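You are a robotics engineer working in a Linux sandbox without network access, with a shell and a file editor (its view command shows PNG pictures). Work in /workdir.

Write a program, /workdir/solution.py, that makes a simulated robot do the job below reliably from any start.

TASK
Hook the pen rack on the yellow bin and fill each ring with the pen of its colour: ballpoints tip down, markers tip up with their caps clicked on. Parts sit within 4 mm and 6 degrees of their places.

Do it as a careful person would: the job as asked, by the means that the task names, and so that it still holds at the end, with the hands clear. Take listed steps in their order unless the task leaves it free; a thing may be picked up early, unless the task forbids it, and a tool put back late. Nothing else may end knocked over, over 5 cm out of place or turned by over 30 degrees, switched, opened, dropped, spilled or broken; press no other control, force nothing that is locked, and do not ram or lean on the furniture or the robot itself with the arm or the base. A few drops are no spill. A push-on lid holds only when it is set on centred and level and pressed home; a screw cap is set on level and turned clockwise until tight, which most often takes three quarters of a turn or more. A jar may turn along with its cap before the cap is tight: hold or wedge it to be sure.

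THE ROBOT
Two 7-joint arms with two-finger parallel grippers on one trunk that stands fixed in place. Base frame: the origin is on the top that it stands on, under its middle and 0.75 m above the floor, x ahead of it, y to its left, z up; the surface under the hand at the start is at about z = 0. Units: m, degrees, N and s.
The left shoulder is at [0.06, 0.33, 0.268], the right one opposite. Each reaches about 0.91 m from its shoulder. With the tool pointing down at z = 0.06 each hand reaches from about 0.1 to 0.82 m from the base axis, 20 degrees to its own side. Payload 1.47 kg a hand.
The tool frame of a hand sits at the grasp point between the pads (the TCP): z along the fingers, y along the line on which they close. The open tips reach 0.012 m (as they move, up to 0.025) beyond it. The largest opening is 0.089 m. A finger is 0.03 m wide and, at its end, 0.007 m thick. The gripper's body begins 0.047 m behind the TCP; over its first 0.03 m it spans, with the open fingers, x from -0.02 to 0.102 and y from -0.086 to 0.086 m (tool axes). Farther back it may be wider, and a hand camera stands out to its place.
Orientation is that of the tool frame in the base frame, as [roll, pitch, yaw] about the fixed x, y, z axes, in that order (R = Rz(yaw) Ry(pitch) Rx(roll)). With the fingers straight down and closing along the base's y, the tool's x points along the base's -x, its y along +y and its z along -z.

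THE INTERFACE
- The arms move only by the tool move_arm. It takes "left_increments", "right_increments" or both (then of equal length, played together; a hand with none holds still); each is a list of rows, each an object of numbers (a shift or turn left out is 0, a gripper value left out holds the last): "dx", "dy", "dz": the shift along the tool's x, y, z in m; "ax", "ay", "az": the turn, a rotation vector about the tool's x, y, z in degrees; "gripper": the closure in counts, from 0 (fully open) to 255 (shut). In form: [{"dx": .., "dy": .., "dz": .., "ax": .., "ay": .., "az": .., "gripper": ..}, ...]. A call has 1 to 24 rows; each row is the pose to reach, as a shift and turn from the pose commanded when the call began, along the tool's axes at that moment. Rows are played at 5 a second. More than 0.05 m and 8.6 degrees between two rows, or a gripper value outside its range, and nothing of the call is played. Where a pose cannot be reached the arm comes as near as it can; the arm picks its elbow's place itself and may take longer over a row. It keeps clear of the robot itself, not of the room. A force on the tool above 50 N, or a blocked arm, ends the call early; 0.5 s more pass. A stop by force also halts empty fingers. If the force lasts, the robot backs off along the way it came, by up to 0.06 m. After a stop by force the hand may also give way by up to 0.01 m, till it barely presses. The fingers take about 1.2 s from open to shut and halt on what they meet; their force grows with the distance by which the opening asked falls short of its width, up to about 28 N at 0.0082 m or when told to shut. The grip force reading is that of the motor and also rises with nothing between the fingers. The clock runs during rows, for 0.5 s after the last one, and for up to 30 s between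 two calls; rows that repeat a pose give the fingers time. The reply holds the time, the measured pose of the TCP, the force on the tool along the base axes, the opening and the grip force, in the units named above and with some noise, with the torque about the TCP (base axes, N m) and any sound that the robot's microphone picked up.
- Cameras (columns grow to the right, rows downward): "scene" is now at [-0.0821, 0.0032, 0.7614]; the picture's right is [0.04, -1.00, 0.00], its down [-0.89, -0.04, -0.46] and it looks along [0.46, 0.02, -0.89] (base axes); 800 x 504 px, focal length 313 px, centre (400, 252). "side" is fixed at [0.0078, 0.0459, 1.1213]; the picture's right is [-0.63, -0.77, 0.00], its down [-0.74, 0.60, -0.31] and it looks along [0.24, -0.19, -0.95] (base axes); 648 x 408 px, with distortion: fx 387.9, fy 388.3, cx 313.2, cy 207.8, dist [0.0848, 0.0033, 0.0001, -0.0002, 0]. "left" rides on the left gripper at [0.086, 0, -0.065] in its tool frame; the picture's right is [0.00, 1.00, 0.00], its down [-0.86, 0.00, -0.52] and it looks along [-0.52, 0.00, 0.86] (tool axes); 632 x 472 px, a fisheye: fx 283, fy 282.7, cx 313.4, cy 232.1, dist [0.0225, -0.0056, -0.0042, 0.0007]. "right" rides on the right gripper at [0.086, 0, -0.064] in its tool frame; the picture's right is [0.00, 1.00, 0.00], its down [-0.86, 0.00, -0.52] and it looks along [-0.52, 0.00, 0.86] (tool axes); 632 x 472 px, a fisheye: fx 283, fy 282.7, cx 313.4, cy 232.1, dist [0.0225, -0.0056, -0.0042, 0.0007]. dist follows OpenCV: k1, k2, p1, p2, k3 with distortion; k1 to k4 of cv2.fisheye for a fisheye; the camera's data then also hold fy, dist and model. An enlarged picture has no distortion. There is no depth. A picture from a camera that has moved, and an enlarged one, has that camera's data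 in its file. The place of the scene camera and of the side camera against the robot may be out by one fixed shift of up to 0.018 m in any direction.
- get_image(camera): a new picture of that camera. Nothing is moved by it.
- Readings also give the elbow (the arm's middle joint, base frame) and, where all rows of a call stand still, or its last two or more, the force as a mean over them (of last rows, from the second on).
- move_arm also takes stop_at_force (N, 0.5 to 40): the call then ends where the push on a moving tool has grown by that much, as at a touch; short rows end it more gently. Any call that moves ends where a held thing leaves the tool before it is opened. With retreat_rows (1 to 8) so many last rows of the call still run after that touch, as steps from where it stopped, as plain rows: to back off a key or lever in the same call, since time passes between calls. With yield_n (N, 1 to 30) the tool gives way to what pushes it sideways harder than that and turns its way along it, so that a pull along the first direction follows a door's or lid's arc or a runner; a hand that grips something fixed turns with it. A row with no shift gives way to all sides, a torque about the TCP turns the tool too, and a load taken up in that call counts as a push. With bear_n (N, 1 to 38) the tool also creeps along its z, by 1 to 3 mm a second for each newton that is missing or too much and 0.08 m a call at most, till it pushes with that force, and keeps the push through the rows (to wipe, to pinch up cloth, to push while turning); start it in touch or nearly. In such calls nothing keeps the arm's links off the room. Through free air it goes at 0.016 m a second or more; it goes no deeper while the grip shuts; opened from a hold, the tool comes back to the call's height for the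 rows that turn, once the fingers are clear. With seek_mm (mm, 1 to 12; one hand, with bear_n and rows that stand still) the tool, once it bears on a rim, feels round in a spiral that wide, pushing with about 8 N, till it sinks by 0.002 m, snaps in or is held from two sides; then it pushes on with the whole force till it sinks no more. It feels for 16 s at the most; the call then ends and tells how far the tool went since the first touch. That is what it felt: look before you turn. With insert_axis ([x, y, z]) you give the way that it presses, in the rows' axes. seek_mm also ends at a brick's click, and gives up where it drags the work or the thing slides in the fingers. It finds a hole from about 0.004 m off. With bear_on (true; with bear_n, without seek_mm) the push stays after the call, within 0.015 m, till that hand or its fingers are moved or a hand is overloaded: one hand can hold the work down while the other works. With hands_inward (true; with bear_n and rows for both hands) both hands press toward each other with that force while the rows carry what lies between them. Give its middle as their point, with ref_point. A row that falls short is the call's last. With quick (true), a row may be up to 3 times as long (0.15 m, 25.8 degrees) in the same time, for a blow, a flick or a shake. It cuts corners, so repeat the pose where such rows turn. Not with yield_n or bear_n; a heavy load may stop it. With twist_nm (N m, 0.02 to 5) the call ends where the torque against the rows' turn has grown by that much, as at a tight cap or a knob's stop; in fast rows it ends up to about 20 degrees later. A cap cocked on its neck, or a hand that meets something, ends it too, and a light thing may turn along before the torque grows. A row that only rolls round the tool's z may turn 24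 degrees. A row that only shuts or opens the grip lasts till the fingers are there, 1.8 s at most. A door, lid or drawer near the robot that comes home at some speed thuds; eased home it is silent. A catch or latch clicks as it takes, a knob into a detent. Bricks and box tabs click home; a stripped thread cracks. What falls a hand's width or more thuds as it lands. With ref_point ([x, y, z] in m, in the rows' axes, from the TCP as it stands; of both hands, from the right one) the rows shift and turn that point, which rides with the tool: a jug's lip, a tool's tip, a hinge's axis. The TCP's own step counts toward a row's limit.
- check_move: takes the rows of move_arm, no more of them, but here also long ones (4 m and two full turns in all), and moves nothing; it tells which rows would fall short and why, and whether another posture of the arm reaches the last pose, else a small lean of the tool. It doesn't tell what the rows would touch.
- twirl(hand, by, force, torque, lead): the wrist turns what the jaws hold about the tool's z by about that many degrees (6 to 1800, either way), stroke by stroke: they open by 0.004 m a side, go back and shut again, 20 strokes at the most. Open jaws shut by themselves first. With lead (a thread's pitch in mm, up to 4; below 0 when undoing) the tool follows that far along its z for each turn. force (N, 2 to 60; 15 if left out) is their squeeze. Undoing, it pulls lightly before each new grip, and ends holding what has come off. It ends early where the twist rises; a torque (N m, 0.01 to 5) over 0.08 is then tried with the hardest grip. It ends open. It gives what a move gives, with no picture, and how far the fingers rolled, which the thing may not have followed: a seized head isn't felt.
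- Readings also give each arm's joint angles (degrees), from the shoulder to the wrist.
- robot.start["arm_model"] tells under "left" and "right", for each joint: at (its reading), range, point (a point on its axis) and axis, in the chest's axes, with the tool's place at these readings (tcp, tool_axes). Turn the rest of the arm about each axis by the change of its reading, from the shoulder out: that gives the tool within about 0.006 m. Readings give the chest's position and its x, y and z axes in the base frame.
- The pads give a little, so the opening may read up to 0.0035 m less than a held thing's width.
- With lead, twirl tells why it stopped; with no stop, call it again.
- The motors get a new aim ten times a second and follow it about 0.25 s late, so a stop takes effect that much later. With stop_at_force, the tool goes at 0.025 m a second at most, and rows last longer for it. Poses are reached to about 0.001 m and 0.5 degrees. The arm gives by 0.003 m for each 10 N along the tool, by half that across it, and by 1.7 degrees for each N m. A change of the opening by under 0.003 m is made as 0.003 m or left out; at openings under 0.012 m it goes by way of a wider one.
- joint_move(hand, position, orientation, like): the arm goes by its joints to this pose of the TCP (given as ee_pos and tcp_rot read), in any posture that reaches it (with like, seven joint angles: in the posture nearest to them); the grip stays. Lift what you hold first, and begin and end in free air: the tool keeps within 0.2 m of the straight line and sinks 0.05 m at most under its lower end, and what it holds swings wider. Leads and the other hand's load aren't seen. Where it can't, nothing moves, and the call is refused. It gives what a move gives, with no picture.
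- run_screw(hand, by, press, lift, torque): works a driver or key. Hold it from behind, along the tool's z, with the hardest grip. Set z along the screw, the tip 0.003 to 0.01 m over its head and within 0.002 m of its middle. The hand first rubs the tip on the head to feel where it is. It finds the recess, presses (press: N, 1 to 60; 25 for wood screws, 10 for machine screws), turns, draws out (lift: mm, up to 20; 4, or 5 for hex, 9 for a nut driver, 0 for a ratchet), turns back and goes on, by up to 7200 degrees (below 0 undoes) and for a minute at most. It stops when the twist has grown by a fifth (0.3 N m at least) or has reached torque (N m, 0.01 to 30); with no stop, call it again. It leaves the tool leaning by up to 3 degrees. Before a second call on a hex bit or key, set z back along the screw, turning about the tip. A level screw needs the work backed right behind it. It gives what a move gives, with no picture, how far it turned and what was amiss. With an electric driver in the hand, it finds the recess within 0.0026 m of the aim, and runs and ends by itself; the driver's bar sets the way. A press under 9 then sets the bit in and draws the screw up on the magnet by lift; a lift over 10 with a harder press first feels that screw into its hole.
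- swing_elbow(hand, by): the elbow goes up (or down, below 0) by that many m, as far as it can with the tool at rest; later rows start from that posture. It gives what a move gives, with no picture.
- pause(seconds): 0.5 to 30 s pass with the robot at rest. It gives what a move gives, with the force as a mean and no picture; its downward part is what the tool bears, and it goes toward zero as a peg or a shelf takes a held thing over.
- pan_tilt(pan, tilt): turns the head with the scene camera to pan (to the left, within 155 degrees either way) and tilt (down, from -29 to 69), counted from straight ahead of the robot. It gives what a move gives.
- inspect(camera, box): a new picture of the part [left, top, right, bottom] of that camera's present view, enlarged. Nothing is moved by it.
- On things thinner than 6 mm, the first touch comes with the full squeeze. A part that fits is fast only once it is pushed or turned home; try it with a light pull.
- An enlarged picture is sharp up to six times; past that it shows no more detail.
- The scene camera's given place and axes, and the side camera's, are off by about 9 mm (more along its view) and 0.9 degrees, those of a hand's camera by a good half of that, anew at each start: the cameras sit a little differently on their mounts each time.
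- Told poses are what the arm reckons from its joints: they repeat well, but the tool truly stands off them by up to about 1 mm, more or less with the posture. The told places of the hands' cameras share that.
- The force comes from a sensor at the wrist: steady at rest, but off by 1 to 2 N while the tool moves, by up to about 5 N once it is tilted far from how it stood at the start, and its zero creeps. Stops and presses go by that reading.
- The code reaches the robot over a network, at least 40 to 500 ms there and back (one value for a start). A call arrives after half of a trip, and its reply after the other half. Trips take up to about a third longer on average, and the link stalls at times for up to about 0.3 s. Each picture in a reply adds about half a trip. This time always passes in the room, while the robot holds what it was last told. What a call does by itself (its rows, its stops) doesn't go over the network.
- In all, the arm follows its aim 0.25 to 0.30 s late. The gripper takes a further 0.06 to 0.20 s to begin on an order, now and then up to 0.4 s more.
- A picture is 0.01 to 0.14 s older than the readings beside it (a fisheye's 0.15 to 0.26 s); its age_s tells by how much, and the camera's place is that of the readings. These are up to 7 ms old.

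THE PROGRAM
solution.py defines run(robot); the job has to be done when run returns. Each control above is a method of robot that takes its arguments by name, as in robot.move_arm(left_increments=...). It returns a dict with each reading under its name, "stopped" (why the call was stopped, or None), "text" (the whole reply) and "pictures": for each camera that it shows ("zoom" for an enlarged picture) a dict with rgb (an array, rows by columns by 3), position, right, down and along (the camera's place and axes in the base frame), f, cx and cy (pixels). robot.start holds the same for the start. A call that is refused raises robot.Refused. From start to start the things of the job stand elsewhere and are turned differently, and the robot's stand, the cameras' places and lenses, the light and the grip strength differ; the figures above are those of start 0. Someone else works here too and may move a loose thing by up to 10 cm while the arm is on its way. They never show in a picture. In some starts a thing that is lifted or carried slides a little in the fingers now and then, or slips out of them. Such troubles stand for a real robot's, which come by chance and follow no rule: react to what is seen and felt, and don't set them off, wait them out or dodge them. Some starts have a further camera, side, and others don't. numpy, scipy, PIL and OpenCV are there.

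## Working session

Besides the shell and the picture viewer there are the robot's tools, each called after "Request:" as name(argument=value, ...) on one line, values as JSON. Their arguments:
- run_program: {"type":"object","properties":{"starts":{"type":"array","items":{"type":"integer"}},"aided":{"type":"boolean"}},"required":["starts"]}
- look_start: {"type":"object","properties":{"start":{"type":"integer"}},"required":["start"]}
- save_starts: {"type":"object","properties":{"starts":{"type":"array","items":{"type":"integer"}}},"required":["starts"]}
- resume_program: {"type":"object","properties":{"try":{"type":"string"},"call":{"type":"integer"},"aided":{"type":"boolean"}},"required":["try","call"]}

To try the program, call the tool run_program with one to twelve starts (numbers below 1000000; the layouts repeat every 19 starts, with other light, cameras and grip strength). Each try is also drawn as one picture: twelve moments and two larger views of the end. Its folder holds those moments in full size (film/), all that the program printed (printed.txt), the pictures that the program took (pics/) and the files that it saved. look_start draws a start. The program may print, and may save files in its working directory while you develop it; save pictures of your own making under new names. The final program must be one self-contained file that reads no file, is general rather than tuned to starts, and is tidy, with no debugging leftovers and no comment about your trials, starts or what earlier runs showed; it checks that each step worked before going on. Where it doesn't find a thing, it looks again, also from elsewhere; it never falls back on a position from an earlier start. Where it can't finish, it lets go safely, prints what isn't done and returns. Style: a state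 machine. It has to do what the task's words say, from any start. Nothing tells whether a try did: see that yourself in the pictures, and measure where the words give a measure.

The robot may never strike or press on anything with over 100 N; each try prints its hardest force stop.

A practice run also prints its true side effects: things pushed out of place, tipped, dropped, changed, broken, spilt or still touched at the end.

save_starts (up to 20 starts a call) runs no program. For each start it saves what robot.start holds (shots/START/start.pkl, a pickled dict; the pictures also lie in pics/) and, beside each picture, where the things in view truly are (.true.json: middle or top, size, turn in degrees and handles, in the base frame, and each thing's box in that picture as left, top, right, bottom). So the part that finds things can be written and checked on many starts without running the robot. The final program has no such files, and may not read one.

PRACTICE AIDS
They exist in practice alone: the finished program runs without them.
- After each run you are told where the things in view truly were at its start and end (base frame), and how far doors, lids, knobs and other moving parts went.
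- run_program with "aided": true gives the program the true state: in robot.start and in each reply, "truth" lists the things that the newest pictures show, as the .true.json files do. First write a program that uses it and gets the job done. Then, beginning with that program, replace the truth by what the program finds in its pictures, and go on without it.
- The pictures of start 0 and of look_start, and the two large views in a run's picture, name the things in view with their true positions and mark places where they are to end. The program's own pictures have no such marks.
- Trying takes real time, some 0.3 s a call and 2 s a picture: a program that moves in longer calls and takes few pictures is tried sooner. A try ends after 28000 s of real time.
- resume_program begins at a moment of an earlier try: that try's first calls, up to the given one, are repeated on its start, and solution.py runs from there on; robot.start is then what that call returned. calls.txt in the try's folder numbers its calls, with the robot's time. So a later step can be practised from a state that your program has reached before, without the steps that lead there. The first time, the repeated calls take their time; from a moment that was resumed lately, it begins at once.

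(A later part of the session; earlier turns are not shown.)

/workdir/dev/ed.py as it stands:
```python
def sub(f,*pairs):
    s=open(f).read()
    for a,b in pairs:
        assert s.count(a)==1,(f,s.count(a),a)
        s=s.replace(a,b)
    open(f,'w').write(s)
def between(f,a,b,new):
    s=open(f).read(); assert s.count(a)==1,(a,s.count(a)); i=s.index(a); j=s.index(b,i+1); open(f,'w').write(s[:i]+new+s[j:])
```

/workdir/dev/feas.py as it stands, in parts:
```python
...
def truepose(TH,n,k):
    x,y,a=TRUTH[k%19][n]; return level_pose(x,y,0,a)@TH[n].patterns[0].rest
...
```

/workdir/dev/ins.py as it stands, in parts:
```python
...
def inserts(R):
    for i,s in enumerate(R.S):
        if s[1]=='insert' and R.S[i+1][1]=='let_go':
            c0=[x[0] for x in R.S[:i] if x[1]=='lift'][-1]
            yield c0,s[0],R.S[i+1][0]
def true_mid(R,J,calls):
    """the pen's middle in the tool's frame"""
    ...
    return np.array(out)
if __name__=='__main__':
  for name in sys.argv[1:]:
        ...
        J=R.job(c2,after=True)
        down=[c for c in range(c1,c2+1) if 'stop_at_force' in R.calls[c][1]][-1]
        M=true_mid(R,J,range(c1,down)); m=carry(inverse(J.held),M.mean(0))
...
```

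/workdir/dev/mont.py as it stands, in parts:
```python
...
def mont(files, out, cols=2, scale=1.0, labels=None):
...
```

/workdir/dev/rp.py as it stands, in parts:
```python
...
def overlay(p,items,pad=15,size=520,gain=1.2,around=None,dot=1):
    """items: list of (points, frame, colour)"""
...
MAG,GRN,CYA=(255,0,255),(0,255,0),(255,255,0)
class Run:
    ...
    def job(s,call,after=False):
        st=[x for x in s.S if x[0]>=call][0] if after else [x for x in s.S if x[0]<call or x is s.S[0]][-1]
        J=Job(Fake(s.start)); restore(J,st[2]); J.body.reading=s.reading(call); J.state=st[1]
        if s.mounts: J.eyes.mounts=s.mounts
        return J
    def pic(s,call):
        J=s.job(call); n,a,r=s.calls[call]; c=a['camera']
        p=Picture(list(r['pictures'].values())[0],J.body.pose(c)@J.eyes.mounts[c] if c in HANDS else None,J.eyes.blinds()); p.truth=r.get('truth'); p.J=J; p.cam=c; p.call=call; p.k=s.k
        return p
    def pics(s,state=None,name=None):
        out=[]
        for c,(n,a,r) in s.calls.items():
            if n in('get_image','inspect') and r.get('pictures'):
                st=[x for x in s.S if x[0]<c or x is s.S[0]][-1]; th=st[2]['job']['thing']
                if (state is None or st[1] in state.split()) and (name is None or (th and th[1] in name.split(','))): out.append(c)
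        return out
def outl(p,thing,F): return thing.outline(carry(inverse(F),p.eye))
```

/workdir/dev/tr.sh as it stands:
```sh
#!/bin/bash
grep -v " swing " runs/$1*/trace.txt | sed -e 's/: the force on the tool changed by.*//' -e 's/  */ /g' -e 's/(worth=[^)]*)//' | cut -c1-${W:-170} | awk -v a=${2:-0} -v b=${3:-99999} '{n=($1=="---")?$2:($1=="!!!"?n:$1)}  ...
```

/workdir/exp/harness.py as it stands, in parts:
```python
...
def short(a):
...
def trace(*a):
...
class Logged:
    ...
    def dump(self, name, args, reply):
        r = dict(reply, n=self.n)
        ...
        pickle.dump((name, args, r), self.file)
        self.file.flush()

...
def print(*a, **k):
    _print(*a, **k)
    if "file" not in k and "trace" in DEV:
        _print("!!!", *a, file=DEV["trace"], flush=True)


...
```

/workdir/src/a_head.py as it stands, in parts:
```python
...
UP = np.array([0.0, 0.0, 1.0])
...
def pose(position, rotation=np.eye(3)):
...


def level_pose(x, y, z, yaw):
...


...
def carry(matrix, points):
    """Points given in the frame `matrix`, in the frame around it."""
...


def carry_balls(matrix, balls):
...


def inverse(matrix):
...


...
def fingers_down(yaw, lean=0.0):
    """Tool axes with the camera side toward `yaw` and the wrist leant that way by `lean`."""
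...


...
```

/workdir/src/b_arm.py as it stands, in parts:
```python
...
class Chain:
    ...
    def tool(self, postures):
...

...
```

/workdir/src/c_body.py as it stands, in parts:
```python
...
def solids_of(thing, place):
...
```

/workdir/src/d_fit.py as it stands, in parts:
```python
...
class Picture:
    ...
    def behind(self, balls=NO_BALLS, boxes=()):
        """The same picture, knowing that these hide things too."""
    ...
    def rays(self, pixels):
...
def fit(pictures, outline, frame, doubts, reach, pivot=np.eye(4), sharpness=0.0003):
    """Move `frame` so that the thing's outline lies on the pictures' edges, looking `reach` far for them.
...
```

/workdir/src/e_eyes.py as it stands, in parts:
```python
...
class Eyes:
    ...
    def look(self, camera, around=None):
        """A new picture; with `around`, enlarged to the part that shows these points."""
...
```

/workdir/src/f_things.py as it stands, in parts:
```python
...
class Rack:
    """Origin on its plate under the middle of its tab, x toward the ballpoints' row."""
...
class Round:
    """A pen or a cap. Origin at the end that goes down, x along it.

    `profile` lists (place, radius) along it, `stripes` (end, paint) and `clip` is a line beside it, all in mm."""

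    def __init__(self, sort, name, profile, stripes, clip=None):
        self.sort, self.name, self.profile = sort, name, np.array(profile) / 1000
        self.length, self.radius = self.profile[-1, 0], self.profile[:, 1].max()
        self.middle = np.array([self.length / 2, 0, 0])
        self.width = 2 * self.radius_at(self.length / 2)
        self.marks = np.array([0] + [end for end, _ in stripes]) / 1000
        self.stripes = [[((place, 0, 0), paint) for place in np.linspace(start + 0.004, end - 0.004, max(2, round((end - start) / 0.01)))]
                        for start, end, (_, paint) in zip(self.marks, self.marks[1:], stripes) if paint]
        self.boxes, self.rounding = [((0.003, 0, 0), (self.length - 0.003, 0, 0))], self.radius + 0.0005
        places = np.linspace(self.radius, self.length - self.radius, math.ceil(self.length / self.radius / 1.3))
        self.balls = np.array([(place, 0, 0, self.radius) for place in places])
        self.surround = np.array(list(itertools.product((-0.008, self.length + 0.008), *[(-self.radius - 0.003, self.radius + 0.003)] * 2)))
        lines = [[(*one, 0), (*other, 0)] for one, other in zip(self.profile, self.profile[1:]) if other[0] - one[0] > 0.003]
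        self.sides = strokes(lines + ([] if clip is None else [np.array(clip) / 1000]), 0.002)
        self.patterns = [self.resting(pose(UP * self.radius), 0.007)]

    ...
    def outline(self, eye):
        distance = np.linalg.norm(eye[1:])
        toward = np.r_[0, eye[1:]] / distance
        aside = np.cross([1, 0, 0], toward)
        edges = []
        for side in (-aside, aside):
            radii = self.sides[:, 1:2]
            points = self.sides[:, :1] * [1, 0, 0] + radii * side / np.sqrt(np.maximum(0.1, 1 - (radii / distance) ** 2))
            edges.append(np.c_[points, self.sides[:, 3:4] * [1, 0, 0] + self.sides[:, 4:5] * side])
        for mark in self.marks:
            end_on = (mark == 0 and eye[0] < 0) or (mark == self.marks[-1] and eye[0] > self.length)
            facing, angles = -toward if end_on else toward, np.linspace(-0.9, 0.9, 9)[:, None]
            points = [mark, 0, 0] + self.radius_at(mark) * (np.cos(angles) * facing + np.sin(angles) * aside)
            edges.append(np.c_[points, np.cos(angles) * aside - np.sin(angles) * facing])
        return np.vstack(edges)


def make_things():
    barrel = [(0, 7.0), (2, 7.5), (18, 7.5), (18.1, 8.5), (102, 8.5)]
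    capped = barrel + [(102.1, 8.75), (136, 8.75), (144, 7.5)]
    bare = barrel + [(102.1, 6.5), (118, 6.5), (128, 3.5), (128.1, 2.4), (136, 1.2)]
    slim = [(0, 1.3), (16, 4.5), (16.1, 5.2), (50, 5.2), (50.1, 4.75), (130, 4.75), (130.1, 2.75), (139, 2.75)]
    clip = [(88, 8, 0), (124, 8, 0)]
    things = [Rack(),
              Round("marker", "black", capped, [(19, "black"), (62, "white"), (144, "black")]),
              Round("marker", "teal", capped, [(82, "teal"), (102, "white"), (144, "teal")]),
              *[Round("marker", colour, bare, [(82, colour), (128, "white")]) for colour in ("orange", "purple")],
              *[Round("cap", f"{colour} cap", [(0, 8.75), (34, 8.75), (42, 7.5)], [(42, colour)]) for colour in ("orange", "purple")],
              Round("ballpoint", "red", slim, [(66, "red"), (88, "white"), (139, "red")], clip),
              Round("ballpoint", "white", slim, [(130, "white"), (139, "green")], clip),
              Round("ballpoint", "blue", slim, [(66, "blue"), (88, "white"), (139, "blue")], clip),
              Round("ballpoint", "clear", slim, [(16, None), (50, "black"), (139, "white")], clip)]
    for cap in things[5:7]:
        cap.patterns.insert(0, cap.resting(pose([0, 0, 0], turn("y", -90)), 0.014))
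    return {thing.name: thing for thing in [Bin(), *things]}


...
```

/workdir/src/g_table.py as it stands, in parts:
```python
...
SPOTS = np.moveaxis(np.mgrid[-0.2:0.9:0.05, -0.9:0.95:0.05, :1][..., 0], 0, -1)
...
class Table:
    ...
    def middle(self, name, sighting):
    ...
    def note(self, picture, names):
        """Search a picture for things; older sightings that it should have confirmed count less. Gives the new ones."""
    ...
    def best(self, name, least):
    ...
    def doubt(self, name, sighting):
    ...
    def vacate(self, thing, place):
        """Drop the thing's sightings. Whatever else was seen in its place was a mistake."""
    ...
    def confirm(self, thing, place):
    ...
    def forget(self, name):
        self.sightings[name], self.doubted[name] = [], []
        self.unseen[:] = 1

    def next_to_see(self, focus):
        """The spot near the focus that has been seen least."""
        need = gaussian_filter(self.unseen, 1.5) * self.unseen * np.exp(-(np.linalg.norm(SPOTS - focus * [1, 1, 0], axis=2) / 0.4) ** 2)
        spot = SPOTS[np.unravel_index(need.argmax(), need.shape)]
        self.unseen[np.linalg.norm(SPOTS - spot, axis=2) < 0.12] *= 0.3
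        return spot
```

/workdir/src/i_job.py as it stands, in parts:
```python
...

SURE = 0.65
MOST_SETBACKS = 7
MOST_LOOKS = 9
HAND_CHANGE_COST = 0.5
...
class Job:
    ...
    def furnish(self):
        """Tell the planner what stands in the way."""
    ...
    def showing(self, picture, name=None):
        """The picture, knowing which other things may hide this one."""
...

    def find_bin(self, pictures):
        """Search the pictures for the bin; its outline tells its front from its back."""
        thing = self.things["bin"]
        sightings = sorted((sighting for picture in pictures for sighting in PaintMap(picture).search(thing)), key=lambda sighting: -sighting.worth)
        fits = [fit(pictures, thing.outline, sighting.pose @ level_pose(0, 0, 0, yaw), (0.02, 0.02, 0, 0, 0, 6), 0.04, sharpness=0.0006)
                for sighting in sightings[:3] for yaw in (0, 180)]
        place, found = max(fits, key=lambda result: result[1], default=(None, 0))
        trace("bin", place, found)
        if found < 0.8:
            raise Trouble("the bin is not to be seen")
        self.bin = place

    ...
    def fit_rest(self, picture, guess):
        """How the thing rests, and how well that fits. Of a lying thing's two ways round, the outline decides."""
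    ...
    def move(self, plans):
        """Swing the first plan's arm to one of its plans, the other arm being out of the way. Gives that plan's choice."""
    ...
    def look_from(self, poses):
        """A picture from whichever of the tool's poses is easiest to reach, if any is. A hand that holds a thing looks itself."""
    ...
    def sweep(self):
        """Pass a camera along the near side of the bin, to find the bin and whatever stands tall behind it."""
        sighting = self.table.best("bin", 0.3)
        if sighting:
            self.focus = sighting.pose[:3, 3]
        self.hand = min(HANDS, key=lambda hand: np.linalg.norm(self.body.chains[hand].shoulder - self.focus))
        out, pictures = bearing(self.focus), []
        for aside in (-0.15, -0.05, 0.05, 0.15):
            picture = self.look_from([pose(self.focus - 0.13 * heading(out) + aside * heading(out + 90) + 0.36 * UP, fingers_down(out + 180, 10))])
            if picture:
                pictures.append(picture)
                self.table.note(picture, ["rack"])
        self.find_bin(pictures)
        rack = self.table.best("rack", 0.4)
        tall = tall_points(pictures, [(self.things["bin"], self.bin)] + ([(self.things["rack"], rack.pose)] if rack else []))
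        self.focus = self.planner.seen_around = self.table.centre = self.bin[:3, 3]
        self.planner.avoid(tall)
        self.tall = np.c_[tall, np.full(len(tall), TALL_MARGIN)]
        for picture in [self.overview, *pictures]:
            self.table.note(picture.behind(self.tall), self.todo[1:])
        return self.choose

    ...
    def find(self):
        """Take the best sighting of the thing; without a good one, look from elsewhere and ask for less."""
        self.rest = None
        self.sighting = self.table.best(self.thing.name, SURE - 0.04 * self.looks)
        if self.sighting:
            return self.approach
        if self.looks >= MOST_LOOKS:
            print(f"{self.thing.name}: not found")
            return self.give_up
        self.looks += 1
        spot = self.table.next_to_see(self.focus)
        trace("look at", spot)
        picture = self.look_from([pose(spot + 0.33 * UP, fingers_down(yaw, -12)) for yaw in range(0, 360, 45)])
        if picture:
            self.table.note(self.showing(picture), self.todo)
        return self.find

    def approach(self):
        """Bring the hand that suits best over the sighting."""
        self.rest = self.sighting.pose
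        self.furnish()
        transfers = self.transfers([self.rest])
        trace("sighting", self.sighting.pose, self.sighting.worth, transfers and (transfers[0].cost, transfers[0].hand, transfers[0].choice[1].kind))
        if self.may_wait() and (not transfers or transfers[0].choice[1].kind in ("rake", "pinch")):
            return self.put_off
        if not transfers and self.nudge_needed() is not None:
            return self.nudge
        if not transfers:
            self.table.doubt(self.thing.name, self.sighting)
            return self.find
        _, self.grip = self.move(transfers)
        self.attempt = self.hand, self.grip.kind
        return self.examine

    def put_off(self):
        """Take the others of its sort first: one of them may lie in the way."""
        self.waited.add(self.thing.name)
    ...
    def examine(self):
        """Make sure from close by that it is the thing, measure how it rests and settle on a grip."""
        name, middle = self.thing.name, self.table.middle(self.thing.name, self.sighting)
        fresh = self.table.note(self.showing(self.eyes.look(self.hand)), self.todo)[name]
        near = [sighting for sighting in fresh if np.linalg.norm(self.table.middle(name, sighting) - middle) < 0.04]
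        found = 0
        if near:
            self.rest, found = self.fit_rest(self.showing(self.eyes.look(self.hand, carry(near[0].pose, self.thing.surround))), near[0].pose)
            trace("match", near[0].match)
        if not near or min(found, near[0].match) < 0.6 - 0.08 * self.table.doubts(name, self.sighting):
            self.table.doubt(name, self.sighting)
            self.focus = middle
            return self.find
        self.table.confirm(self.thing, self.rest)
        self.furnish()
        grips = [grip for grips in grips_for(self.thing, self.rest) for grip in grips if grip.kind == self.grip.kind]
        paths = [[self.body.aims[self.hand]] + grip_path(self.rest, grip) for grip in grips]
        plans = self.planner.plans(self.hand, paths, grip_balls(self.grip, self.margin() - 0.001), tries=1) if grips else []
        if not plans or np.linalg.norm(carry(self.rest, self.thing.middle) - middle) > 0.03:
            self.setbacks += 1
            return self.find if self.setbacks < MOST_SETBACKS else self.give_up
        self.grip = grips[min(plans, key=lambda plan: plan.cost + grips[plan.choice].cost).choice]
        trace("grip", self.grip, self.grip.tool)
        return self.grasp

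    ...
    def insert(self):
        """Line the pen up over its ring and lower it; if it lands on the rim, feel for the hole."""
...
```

View /workdir/dev/m.png

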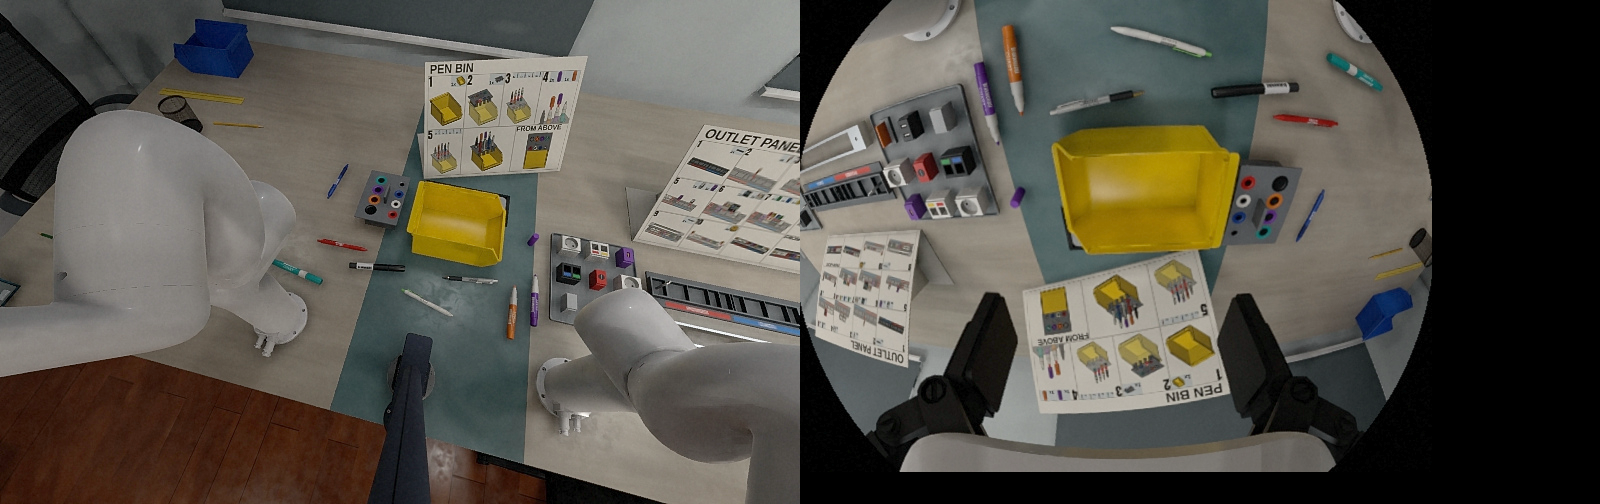

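```bash
cd /workdir; timeout 300 python3 -W ignore - <<'EOF'
import sys; sys.path.insert(0,'dev')
from rp import *
from feas import truepose
ims=[]
for name in ('031_start106','031_start103'):
    R=Run(name); cs=R.pics('survey sweep'); J=R.job(cs[-1],after=True); T=J.table; th=J.things['purple cap']
    tp=truepose(J.things,'purple',R.k); print(short(tp), short(T.best('purple',0.3).pose))
    T.vacate(J.things['purple'],tp)
    s=T.best('purple cap',0.3); print(short(s.pose),s.worth)
    S=sorted(T.sightings['purple cap'],key=lambda s:-s.worth)[:4]
    for s in S: print('  ',short(s.pose),round(s.worth,2))
    p=R.pic(cs[1]); ims.append(overlay(p,[(outl(p,J.things['purple'],tp),tp,GRN)]+[(outl(p,th,s.pose),s.pose,MAG) for s in S[:2]],size=400))
mont(ims,'dev/m.png',2)
EOF
```

```text
<[ 206.3 -360.4    8.5] rv[ 0.  0. 74.] yaw74.0> <[ 163.9 -279.7    8.5] rv[  0.   0. -16.] yaw-16.0>
<[ 172.3 -278.5    0. ] rv[-121.   -12.7 -121. ] yaw-168.0> 0.9846237816537619
   <[ 172.3 -278.5    0. ] rv[-121.   -12.7 -121. ] yaw-168.0> 0.98
   <[ 162.2 -273.2    8.8] rv[  0.   0. -32.] yaw-32.0> 0.98
   <[ 160.4 -270.6    8.8] rv[  0.   0. -32.] yaw-32.0> 0.95
   <[ 162.5 -269.9    8.8] rv[  0.   0. -32.] yaw-32.0> 0.89
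<[234.2 153.8   8.5] rv[  0.   0. -51.] yaw-51.0> <[206.1 108.1   8.5] rv[ 0.  0. -4.] yaw-4.0>
<[216.  106.1   0. ] rv[ 28.2 -86.8  28.2] yaw36.0> 0.9940204934648802
   <[216.  106.1   0. ] rv[ 28.2 -86.8  28.2] yaw36.0> 0.99
   <[218.3 115.7   0. ] rv[-125.2   -4.4 -125.2] yaw-176.0> 0.99
   <[251.3  98.    8.8] rv[  0.   0. 152.] yaw152.0> 0.99
   <[215.6 104.1   8.8] rv[0. 0. 4.] yaw4.0> 0.98
```

View /workdir/dev/m.png

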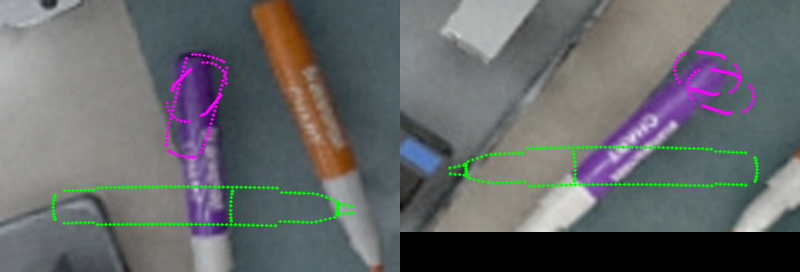

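```bash
cd /workdir; cat > /tmp/e3.py <<'EOF'
import sys; sys.path.insert(0,'dev')
from ed import *
sub('src/g_table.py',
('''        self.unseen[:] = 1

''','''        self.unseen[:] = 1

    def unsee(self, point):
        """Something has changed round this point, so it is worth another look."""
        self.unseen[np.linalg.norm(SPOTS - point * [1, 1, 0], axis=2) < 0.15] = 1

'''),
('''        """The spot near the focus that has been seen least."""
        need = gaussian_filter(self.unseen, 1.5) * self.unseen * np.exp(-(np.linalg.norm(SPOTS - focus * [1, 1, 0], axis=2) / 0.4) ** 2)
''','''        """The spot near the focus or the middle of the work that has been seen least."""
        nearness = sum(np.exp(-(np.linalg.norm(SPOTS - point * [1, 1, 0], axis=2) / 0.35) ** 2) for point in (focus, self.centre))
        need = gaussian_filter(self.unseen, 1.5) * self.unseen * nearness
'''))
sub('src/i_job.py',
('''    def find_bin(self, pictures):''','''    def note(self, picture):
        """Search a picture for the things still to do, knowing what hides the table. Gives the new sightings."""
        screens = solids_of(self.things["bin"], self.bin)
        rack = "rack" in self.todo and self.thing is not self.things["rack"] and self.table.best("rack", SURE)
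        if rack:
            screens += solids_of(self.things["rack"], rack.pose)
        return self.table.note(self.showing(picture).behind(boxes=screens), self.todo[bool(rack):])

    def look_around(self):
        """Look down on the part of the table that most needs it."""
        spot = self.table.next_to_see(self.focus)
        trace("look at", spot)
        picture = self.look_from([pose(spot + 0.33 * UP, fingers_down(yaw, -12)) for yaw in range(0, 360, 45)])
        if picture:
            self.note(picture)

    def find_bin(self, pictures):'''),
('''        for picture in [self.overview, *pictures]:
            self.table.note(picture.behind(self.tall), self.todo[1:])
''','''        self.table.unseen[:] = 1
        for picture in [self.overview, *pictures]:
            self.note(picture)
        self.look_around()
'''),
('''        spot = self.table.next_to_see(self.focus)
        trace("look at", spot)
        picture = self.look_from([pose(spot + 0.33 * UP, fingers_down(yaw, -12)) for yaw in range(0, 360, 45)])
        if picture:
            self.table.note(self.showing(picture), self.todo)
        return self.find
''','''        self.look_around()
        return self.find
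'''),
('''        _, self.grip = self.move(transfers)
''','''        try:
            _, self.grip = self.move(transfers)
        except NoWay:
            self.table.doubt(self.thing.name, self.sighting)
            raise
'''))
between('src/i_job.py','''        fresh = self.table.note(self.showing(self.eyes.look(self.hand))''','''        self.table.confirm(self.thing, self.rest)
        self.furnish()''','''        doubts, found = self.table.doubts(name, self.sighting), 0
        near = [sighting for sighting in self.note(self.eyes.look(self.hand))[name]
                if np.linalg.norm(self.table.middle(name, sighting) - middle) < 0.04 and sighting.match > 0.6 - 0.08 * doubts]
        if near:
            picture = self.showing(self.eyes.look(self.hand, np.vstack([carry(sighting.pose, self.thing.surround) for sighting in near])))
            self.rest, found = max((self.fit_rest(picture, sighting.pose) for sighting in near), key=lambda result: result[1])
            trace("match", [sighting.match for sighting in near])
        if found < LEAST_OUTLINE[self.thing.sort] - 0.04 * doubts:
            self.table.doubt(name, self.sighting)
            self.table.unsee(middle)
            self.focus = middle
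            return self.find
''')
sub('src/i_job.py',("SURE = 0.65\n",'SURE = 0.65\nLEAST_OUTLINE = {"rack": 0.6, "marker": 0.6, "ballpoint": 0.58, "cap": 0.72}\n'))
sub('src/f_things.py',
('''`stripes` (end, paint) and `clip` is a line beside it, all in mm."""''','''`stripes` (end, paint), `creases` further places
    where an edge runs round it, and `clip` is a line beside it, all in mm."""'''),
("profile, stripes, clip=None):","profile, stripes, creases=(), clip=None):"),
('''        self.marks = np.array([0] + [end for end, _ in stripes]) / 1000
''','''        ends = np.array([0] + [end for end, _ in stripes]) / 1000
        self.marks = np.r_[ends, np.divide(creases, 1000)]
'''),
("zip(self.marks, self.marks[1:], stripes)","zip(ends, ends[1:], stripes)"),
("(mark == self.marks[-1] and eye[0] > self.length)","(mark == self.length and eye[0] > self.length)"),
('''bare, [(82, colour), (128, "white")]) for''','''bare, [(82, colour), (128, "white")], (102, 136)) for'''),
('''(139, "red")], clip)''','''(139, "red")], (130,), clip)'''),
('''(139, "green")], clip)''','''(139, "green")], (), clip)'''),
('''(139, "blue")], clip)''','''(139, "blue")], (130,), clip)'''),
('''(139, "white")], clip)''','''(139, "white")], (130,), clip)'''))
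EOF
python3 /tmp/e3.py
cat > dev/hold.py <<'EOF'
import sys; sys.path.insert(0,'dev')
from ins import *
def cases(names):
    for name in names:
        R=Run(name)
        for c0,c1,c2 in inserts(R):
            down=[c for c in range(c1,c2+1) if 'stop_at_force' in R.calls[c][1]][-1]
            cs=[c for c in range(c1,down) if R.calls[c][0]=='inspect']
            J=R.job(cs[0]); M=true_mid(R,J,range(c1,down)); 
            yield R,cs,M.mean(0) if len(M) else np.zeros(3)
if __name__=='__main__':
  ims=[]
  for R,cs,mid in cases(sys.argv[1:]):
    p=R.pic(cs[0]); J=p.J; tool=J.body.pose(J.hand); pads=inverse(J.held)@pose([0,0,0.018]); m=carry(inverse(J.held),mid)-J.thing.middle
    line=f"{R.name[1:3]+R.name[9:]} {cs[0]} {J.thing.name:6} true{np.round(m*1000,1)}"
    for doubts,reach in (((0.001,0.0005,0.001,0.4,1,0.4),0.003),((0.002,0.0005,0.002,0.4,3,0.4),0.008)):
        F,found=fit([J.showing(p,J.thing.name)],J.thing.outline,tool@J.held,doubts,reach,pads)
        D=inverse(tool@J.held)@F
        line+=f" | mid{np.round((carry(D,J.thing.middle)-J.thing.middle)*1000,1)} tip{np.round(D[1:3,3]*1000,1)} {found:.2f}"
    print(line.replace('  ',' ').replace('  ',' '))
    ims.append(overlay(p,[(outl(p,J.thing,tool@J.held),tool@J.held,GRN),(outl(p,J.thing,F),F,MAG)],size=700,pad=30))
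  pickle.dump(ims,open('/tmp/ims.pkl','wb'))
EOF
OMP_NUM_THREADS=1 timeout 500 python3 -W ignore dev/hold.py 027_start7 027_start8 028_start3 028_start4 030_start4
```

```text
277 75 black true[-4.6 0.2 0. ] | mid[-1.4 -0.1 -1. ] tip[ 0.1 -1.5] 0.80 | mid[-1.4 -0.1 -0.9] tip[ 0.1 -1.4] 0.81
277 111 teal true[-3.3 -0.2 0.1] | mid[-0. -0.1 -0.7] tip[-0.5 -1.2] 0.89 | mid[-0.1 -0.1 -0.7] tip[-0.5 -1.1] 0.89
277 143 orange true[-1.3 0.1 -0.5] | mid[-1.2 -0.2 -0.4] tip[-0.2 -0.5] 0.84 | mid[-1.3 -0.2 -0.4] tip[-0.2 -0.5] 0.84
277 173 purple true[-1.1 0. -0.5] | mid[-1.3 -0.2 -0.8] tip[-0.2 -1. ] 0.80 | mid[-1.7 -0.2 -0.9] tip[-0.2 -1. ] 0.80
277 257 red true[-6.6 -1.5 -0.2] | mid[-0.7 0.1 0.1] tip[-0. 0.2] 0.68 | mid[-0.3 -0.1 2.1] tip[-0.1 0.5] 0.74
277 288 white true[-4.6 -1.5 -0.2] | mid[1.2 0. 0. ] tip[0.1 0.1] 0.83 | mid[1.3 0. 0.1] tip[0.1 0.1] 0.83
277 318 blue true[-5.3 -1.4 -0.4] | mid[0.5 0.1 0. ] tip[0. 0.1] 0.70 | mid[0.7 0. 0.2] tip[-0. 0.2] 0.72
278 78 black true[-6.5 -0.1 -0.3] | mid[-3.2 0.2 -0.8] tip[ 0.2 -1.3] 0.85 | mid[-3.4 0.2 -1.1] tip[ 0.2 -1.4] 0.86
278 117 teal true[-3.6 -0.1 -3. ] | mid[-0.1 -0. -2.8] tip[-0.1 -3.2] 0.78 | mid[-0.2 0. -2.9] tip[-0.1 -3.3] 0.79
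278 149 orange true[ 0. -0.1 -0.7] | mid[-0.2 0.1 -1.1] tip[-0. -1.4] 0.78 | mid[-0.3 0.1 -1.2] tip[-0.1 -1.4] 0.78
278 179 purple true[ 1.4 -0.3 -3.1] | mid[ 0.1 -0.3 -1.9] tip[-1. -4.2] 0.70 | mid[ 1.3 -0.1 -2.6] tip[-0.3 -6.9] 0.76
278 262 red true[-6.9 -1. -0.1] | mid[-1. 0.1 0.3] tip[ 0.4 -0.3] 0.71 | mid[-0.9 0.1 0.4] tip[ 0.4 -0.3] 0.69
278 365 blue true[-7.4 -1.2 -0.8] | mid[-1.1 0.1 -0.3] tip[0.3 0.5] 0.70 | mid[-1.2 0.1 -0.3] tip[0.3 0.6] 0.70
278 416 clear true[-6.9 -1.5 -0.7] | mid[-0.9 0. -0.3] tip[ 0.1 -0.2] 0.81 | mid[-0.9 0. -0.3] tip[ 0.1 -0.2] 0.78
283 57 red true[-5.5 -1.5 -0.1] | mid[ 0.4 -0.1 1.3] tip[0. 0.5] 0.71 | mid[ 0.6 -0.1 1.8] tip[0.1 0.5] 0.71
283 87 blue true[-5.2 -1.5 -0. ] | mid[ 0.6 -0.1 0. ] tip[-0. 0.] 0.68 | mid[ 0.7 -0.1 0.3] tip[0. 0.2] 0.69
283 117 white true[-4.4 -1.6 -0.3] | mid[ 1.3 -0.2 0.3] tip[-0. 0.4] 0.84 | mid[ 1.6 -0.2 0.9] tip[-0.1 0.6] 0.85
304 57 black true[-4.6 -0. -0.4] | mid[-1.8 0.1 -1.5] tip[ 0.3 -1.6] 0.82 | mid[-1.9 0.1 -1.8] tip[ 0.3 -1.6] 0.83
304 103 teal true[-3.9 -0. 0.1] | mid[-0.1 -0.2 -0.3] tip[-0.4 -1.2] 0.79 | mid[-0. -0.2 -0.2] tip[-0.3 -1.1] 0.79
304 133 orange true[1. 0.2 1. ] | mid[ 1.2 -0.1 0.7] tip[-0.6 0.5] 0.69 | mid[ 1.3 -0.1 0.9] tip[-0.7 0.5] 0.69
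304 226 purple true[-1. -0.4 -0.1] | mid[-1.4 -0.1 -0.5] tip[-0.2 -1. ] 0.81 | mid[-1.6 -0.2 -0.6] tip[-0.3 -1.1] 0.82
304 363 red true[-5.5 -1.5 0.1] | mid[ 0.1 -0. 0.1] tip[-0. 0.2] 0.73 | mid[0.6 0. 2.1] tip[-0. 0.7] 0.73
304 394 white true[-4.3 -1.4 -0. ] | mid[ 1.7 -0.1 0.4] tip[-0.1 0.3] 0.81 | mid[ 1.9 -0.1 0.6] tip[-0.2 0.4] 0.82
304 425 blue true[-6.5 -1.5 0. ] | mid[-0.1 -0.1 0.7] tip[-0.1 0.3] 0.73 | mid[-0.1 0.1 1.6] tip[0.2 2.1] 0.71
304 456 clear true[-5.4 -1.6 -0.1] | mid[ 0.2 -0.2 -0.8] tip[-0.2 0.1] 0.74 | mid[ 0.2 -0.2 -0.9] tip[-0.2 0.1] 0.75
```

```bash
cd /workdir; grep -h -B1 "after seek" runs/02[5-9]*/trace.txt runs/030*/trace.txt | cut -c1-100; grep -h " depth \[" runs/027*/trace.txt runs/030*/trace.txt | awk '{print $NF}' | tr '\n' ' '; W=200 dev/tr.sh 030_start9 40 75
```

```text
    422 stopped stopped in row 2 (right hand): it sank and bears again, or is held from two sides; t
    422 depth after seek [ 0.0008 -0.0007  0.0413]
--
    83 depth [-0.0001 -0.0002 -0.0006]
    84 depth after seek [0.0009 0.0004 0.0415]
--
    266 stopped stopped in row 2 (right hand): it sank and bears again, or is held from two sides; t
    266 depth after seek [-0.0003  0.0001  0.0399]
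--
    327 stopped stopped in row 2 (right hand): it sank and bears again, or is held from two sides; t
    327 depth after seek [0.0011 0.0002 0.0413]
--
    86 depth [ 0.0002 -0.0001 -0.0024]
    87 depth after seek [-0.0004 -0.0022  0.0397]
--
    188 stopped stopped in row 2 (left hand): it sank and bears again, or is held from two sides; th
    188 depth after seek [ 0.002  -0.0032  0.0352]
--
    270 depth [0.0005 0.0001 0.0149]
    271 depth after seek [ 0.0007 -0.001   0.0395]
--
    424 depth [-0.0002 -0.0001  0.0149]
    425 depth after seek [-0.0003  0.0006  0.0398]
--
    95 depth [ 0.     -0.0007  0.021 ]
    96 depth after seek [ 0.0001 -0.0006  0.0414]
--
    66 stopped stopped in row 2 (right hand): it sank and bears again, or is held from two sides; th
    66 depth after seek [ 0.0019 -0.0023  0.0415]
--
    433 depth [ 0.0001 -0.0009  0.0158]
    434 depth after seek [-0.0003 -0.0005  0.0409]
--
    76 stopped stopped in row 2 (right hand): it sank and bears again, or is held from two sides; th
    76 depth after seek [-0.001   0.0014  0.042 ]
-0.0006] 0.0426] 0.0408] 0.0411] 0.0151] 0.0417] 0.0166] -0.0024] 0.0426] 0.0425] 0.0013] 0.0149] 0.0392] 0.0149] -0.0005] 0.0421] 0.0431] 0.0411] 0.0407] 0.0423] 0.0158] ] -0.0003] ] 0.0441] 0.0446] --- 41 t=75 real=115 check rack right
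 43 bin <[379.9 -33.9 0. ] rv[ 0. 0. -88.6] yaw-88.6> 0.9384
 43 check <[-0.6 1.8 -0.8] rv[-0. -0.1 -1.1] yaw-1.1> 0.7734
--- 43 t=76 real=118 choose rack right
--- 43 t=76 real=118 find black right
--- 43 t=76 real=118 approach black right
 43 sighting <[230.5 211.6 8.8] rv[ 0. 0. -84.] yaw-84.0> 0.9317 (np.float64(1.4073752409702407), 'right', 12)
--- 44 t=84 real=127 examine black right
 48 rest <[227.7 211.9 8.8] rv[ 0. 0. -80.3] yaw-80.3> 0.7640 <[251.8 69.6 8.8] rv[ 0. 0. 99.5] yaw99.5> 0.6180
 48 match 0.9453
 48 grip (kind=12 opening=0.0310 cost=0.1785) <[85.1 0. 19.4] rv[179. 0. -18.8] yaw0.0>
--- 48 t=89 real=138 grasp black right
 51 stopped stopped in row 6 (right hand)
 51 touch 0.0002
--- 53 t=98 real=148 lift black right
--- 54 t=100 real=151 bring black right
 54 deliveries [(cost=0.7944 hand=right choice=-59.6621) (cost=0.8318 hand=right choice=-59.6621) (cost=0.9281 hand=right choice=-44.6621)]
--- 56 t=108 real=166 insert black right
 58 rack <[380.1 22.1 114. ] rv[ 0. 0. -89.3] yaw-89.3> 0.9798 1.0000
 58 hold <[0. 0. 0.] rv[ 0.1 -0. 0.3] yaw0.3> 0.6707
 63 rack <[384.7 18.7 114. ] rv[ 0. 0. -87.3] yaw-87.3> 0.3824 0.0000
!!! black: its ring is not to be seen
--- 63 t=113 real=180 recover black right
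--- 64 t=115 real=183 bring black right
 64 deliveries [(cost=0.4985 hand=right choice=-89.2368) (cost=0.5114 hand=right choice=-44.2368) (cost=0.5703 hand=right choice=-44.2368)]
--- 65 t=117 real=186 insert black right
 67 rack <[379.7 22.1 114. ] rv[ 0. 0. -89.5] yaw-89.5> 0.9192 1.0000
 67 hold <[-0. 0.1 -0. ] rv[-0. -0. -0.1] yaw-0.1> 0.6727
 72 rack <[379.9 22.7 114. ] rv[ 0. 0. -89.6] yaw-89.6> 0.6207 0.6000
 75 stopped stopped in row 4 (right hand)
 75 depth [-0.0009 -0.0003 -0.0003]
```

```bash
cd /workdir; timeout 300 python3 -W ignore - <<'EOF'
import sys; sys.path.insert(0,'dev')
from rp import *
R=Run('030_start9'); ims=[]
for c in (63,72):
    p=R.pic(c); J=p.J; rk=J.things['rack']; F=level_pose(.3801,.0221,.114,-89.3); q=J.showing(p,'rack').behind(carry_balls(F,Rack.tab))
    ims.append(overlay(q,[(rk.edges,F,GRN)],size=600,around=False))
    print([t for t in p.truth if t['name']=='pen rack'])
    for d in (0.001,0.002,0.003):
        G,f=fit([q],rk.outline,F,(d,d,0,0,0,400*d),2*d); print(c,d,short(G),f)
mont(ims,'dev/m.png',2)
EOF
```

```text
[{'name': 'pen rack', 'centre': [0.38, 0.033, 0.106], 'size': [0.117, 0.166, 0.076], 'yaw': -89.0, 'tilt': 0, 'foot_top_z': [0.068, 0.144]}]
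63 0.001 <[380.1  22.9 114. ] rv[  0.    0.  -89.4] yaw-89.4> 0.2361111111111111
63 0.002 <[380.9  24.3 114. ] rv[  0.    0.  -87.9] yaw-87.9> 0.27631578947368424
63 0.003 <[384.8  18.8 114. ] rv[  0.    0.  -87.3] yaw-87.3> 0.38235294117647056
[{'name': 'pen rack', 'centre': [0.38, 0.033, 0.106], 'size': [0.117, 0.166, 0.076], 'yaw': -89.0, 'tilt': 0, 'foot_top_z': [0.068, 0.144]}]
72 0.001 <[379.8  22.7 114. ] rv[  0.    0.  -89.5] yaw-89.5> 0.6260869565217392
72 0.002 <[379.9  22.7 114. ] rv[  0.    0.  -89.5] yaw-89.5> 0.6173913043478261
72 0.003 <[379.9  22.7 114. ] rv[  0.    0.  -89.5] yaw-89.5> 0.6173913043478261
```

View /workdir/dev/m.png

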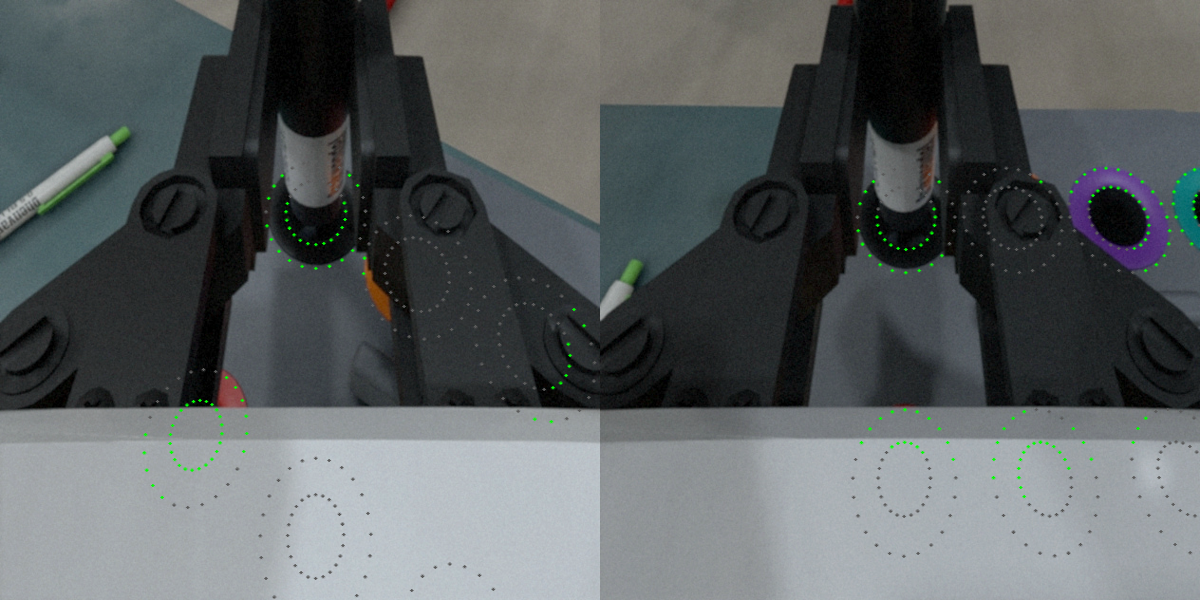

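```bash
cd /workdir; timeout 300 python3 -W ignore - <<'EOF'
import sys; sys.path.insert(0,'dev')
from rp import *
R=Run('030_start9'); p=R.pic(63); T=p.J.body.pose('right'); s=p.size[0]/600
for px in ((300,408),(20,408),(580,408)):
    r=T[:3,:3].T@p.rays(np.array(px)*s); e=carry(inverse(T),p.eye); print(px,e,e+r*(-0.047-e[2])/r[2])
for c in (58,):
    p=R.pic(c); cv2.imwrite('dev/m1.png',p.data['rgb'][...,::-1])
# whole picture with closed fingers
for name in ('030_start4','027_start7','027_start8'):
    R=Run(name)
    print([(c,r['stopped'] is not None) for c,(n,a,r) in R.calls.items() if n=='move_arm' and a.get('stop_at_force')==4])
R=Run('030_start9'); p=R.pic(R.pics('hook')[0]); T=p.J.body.pose(p.cam)
B=np.array([(0.026,y,-0.047) for y in np.arange(-0.06,0.061,0.01)])
mont([overlay(p,[(B,T,GRN)],size=700,around=False,dot=2)],'dev/m.png',1)
EOF
```

```text
(300, 408) [ 0.0894  0.0023 -0.0667] [ 0.0274  0.0003 -0.047 ]
(20, 408) [ 0.0894  0.0023 -0.0667] [ 0.0275 -0.0239 -0.047 ]
(580, 408) [ 0.0894  0.0023 -0.0667] [ 0.0273  0.0246 -0.047 ]
[(65, True), (111, True), (141, True), (234, True), (371, True), (402, True), (433, True), (464, True)]
[(83, True), (119, True), (151, True), (181, True), (265, True), (296, True), (326, True)]
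[(86, True), (125, True), (157, True), (187, True), (270, True), (373, True), (424, True)]
```

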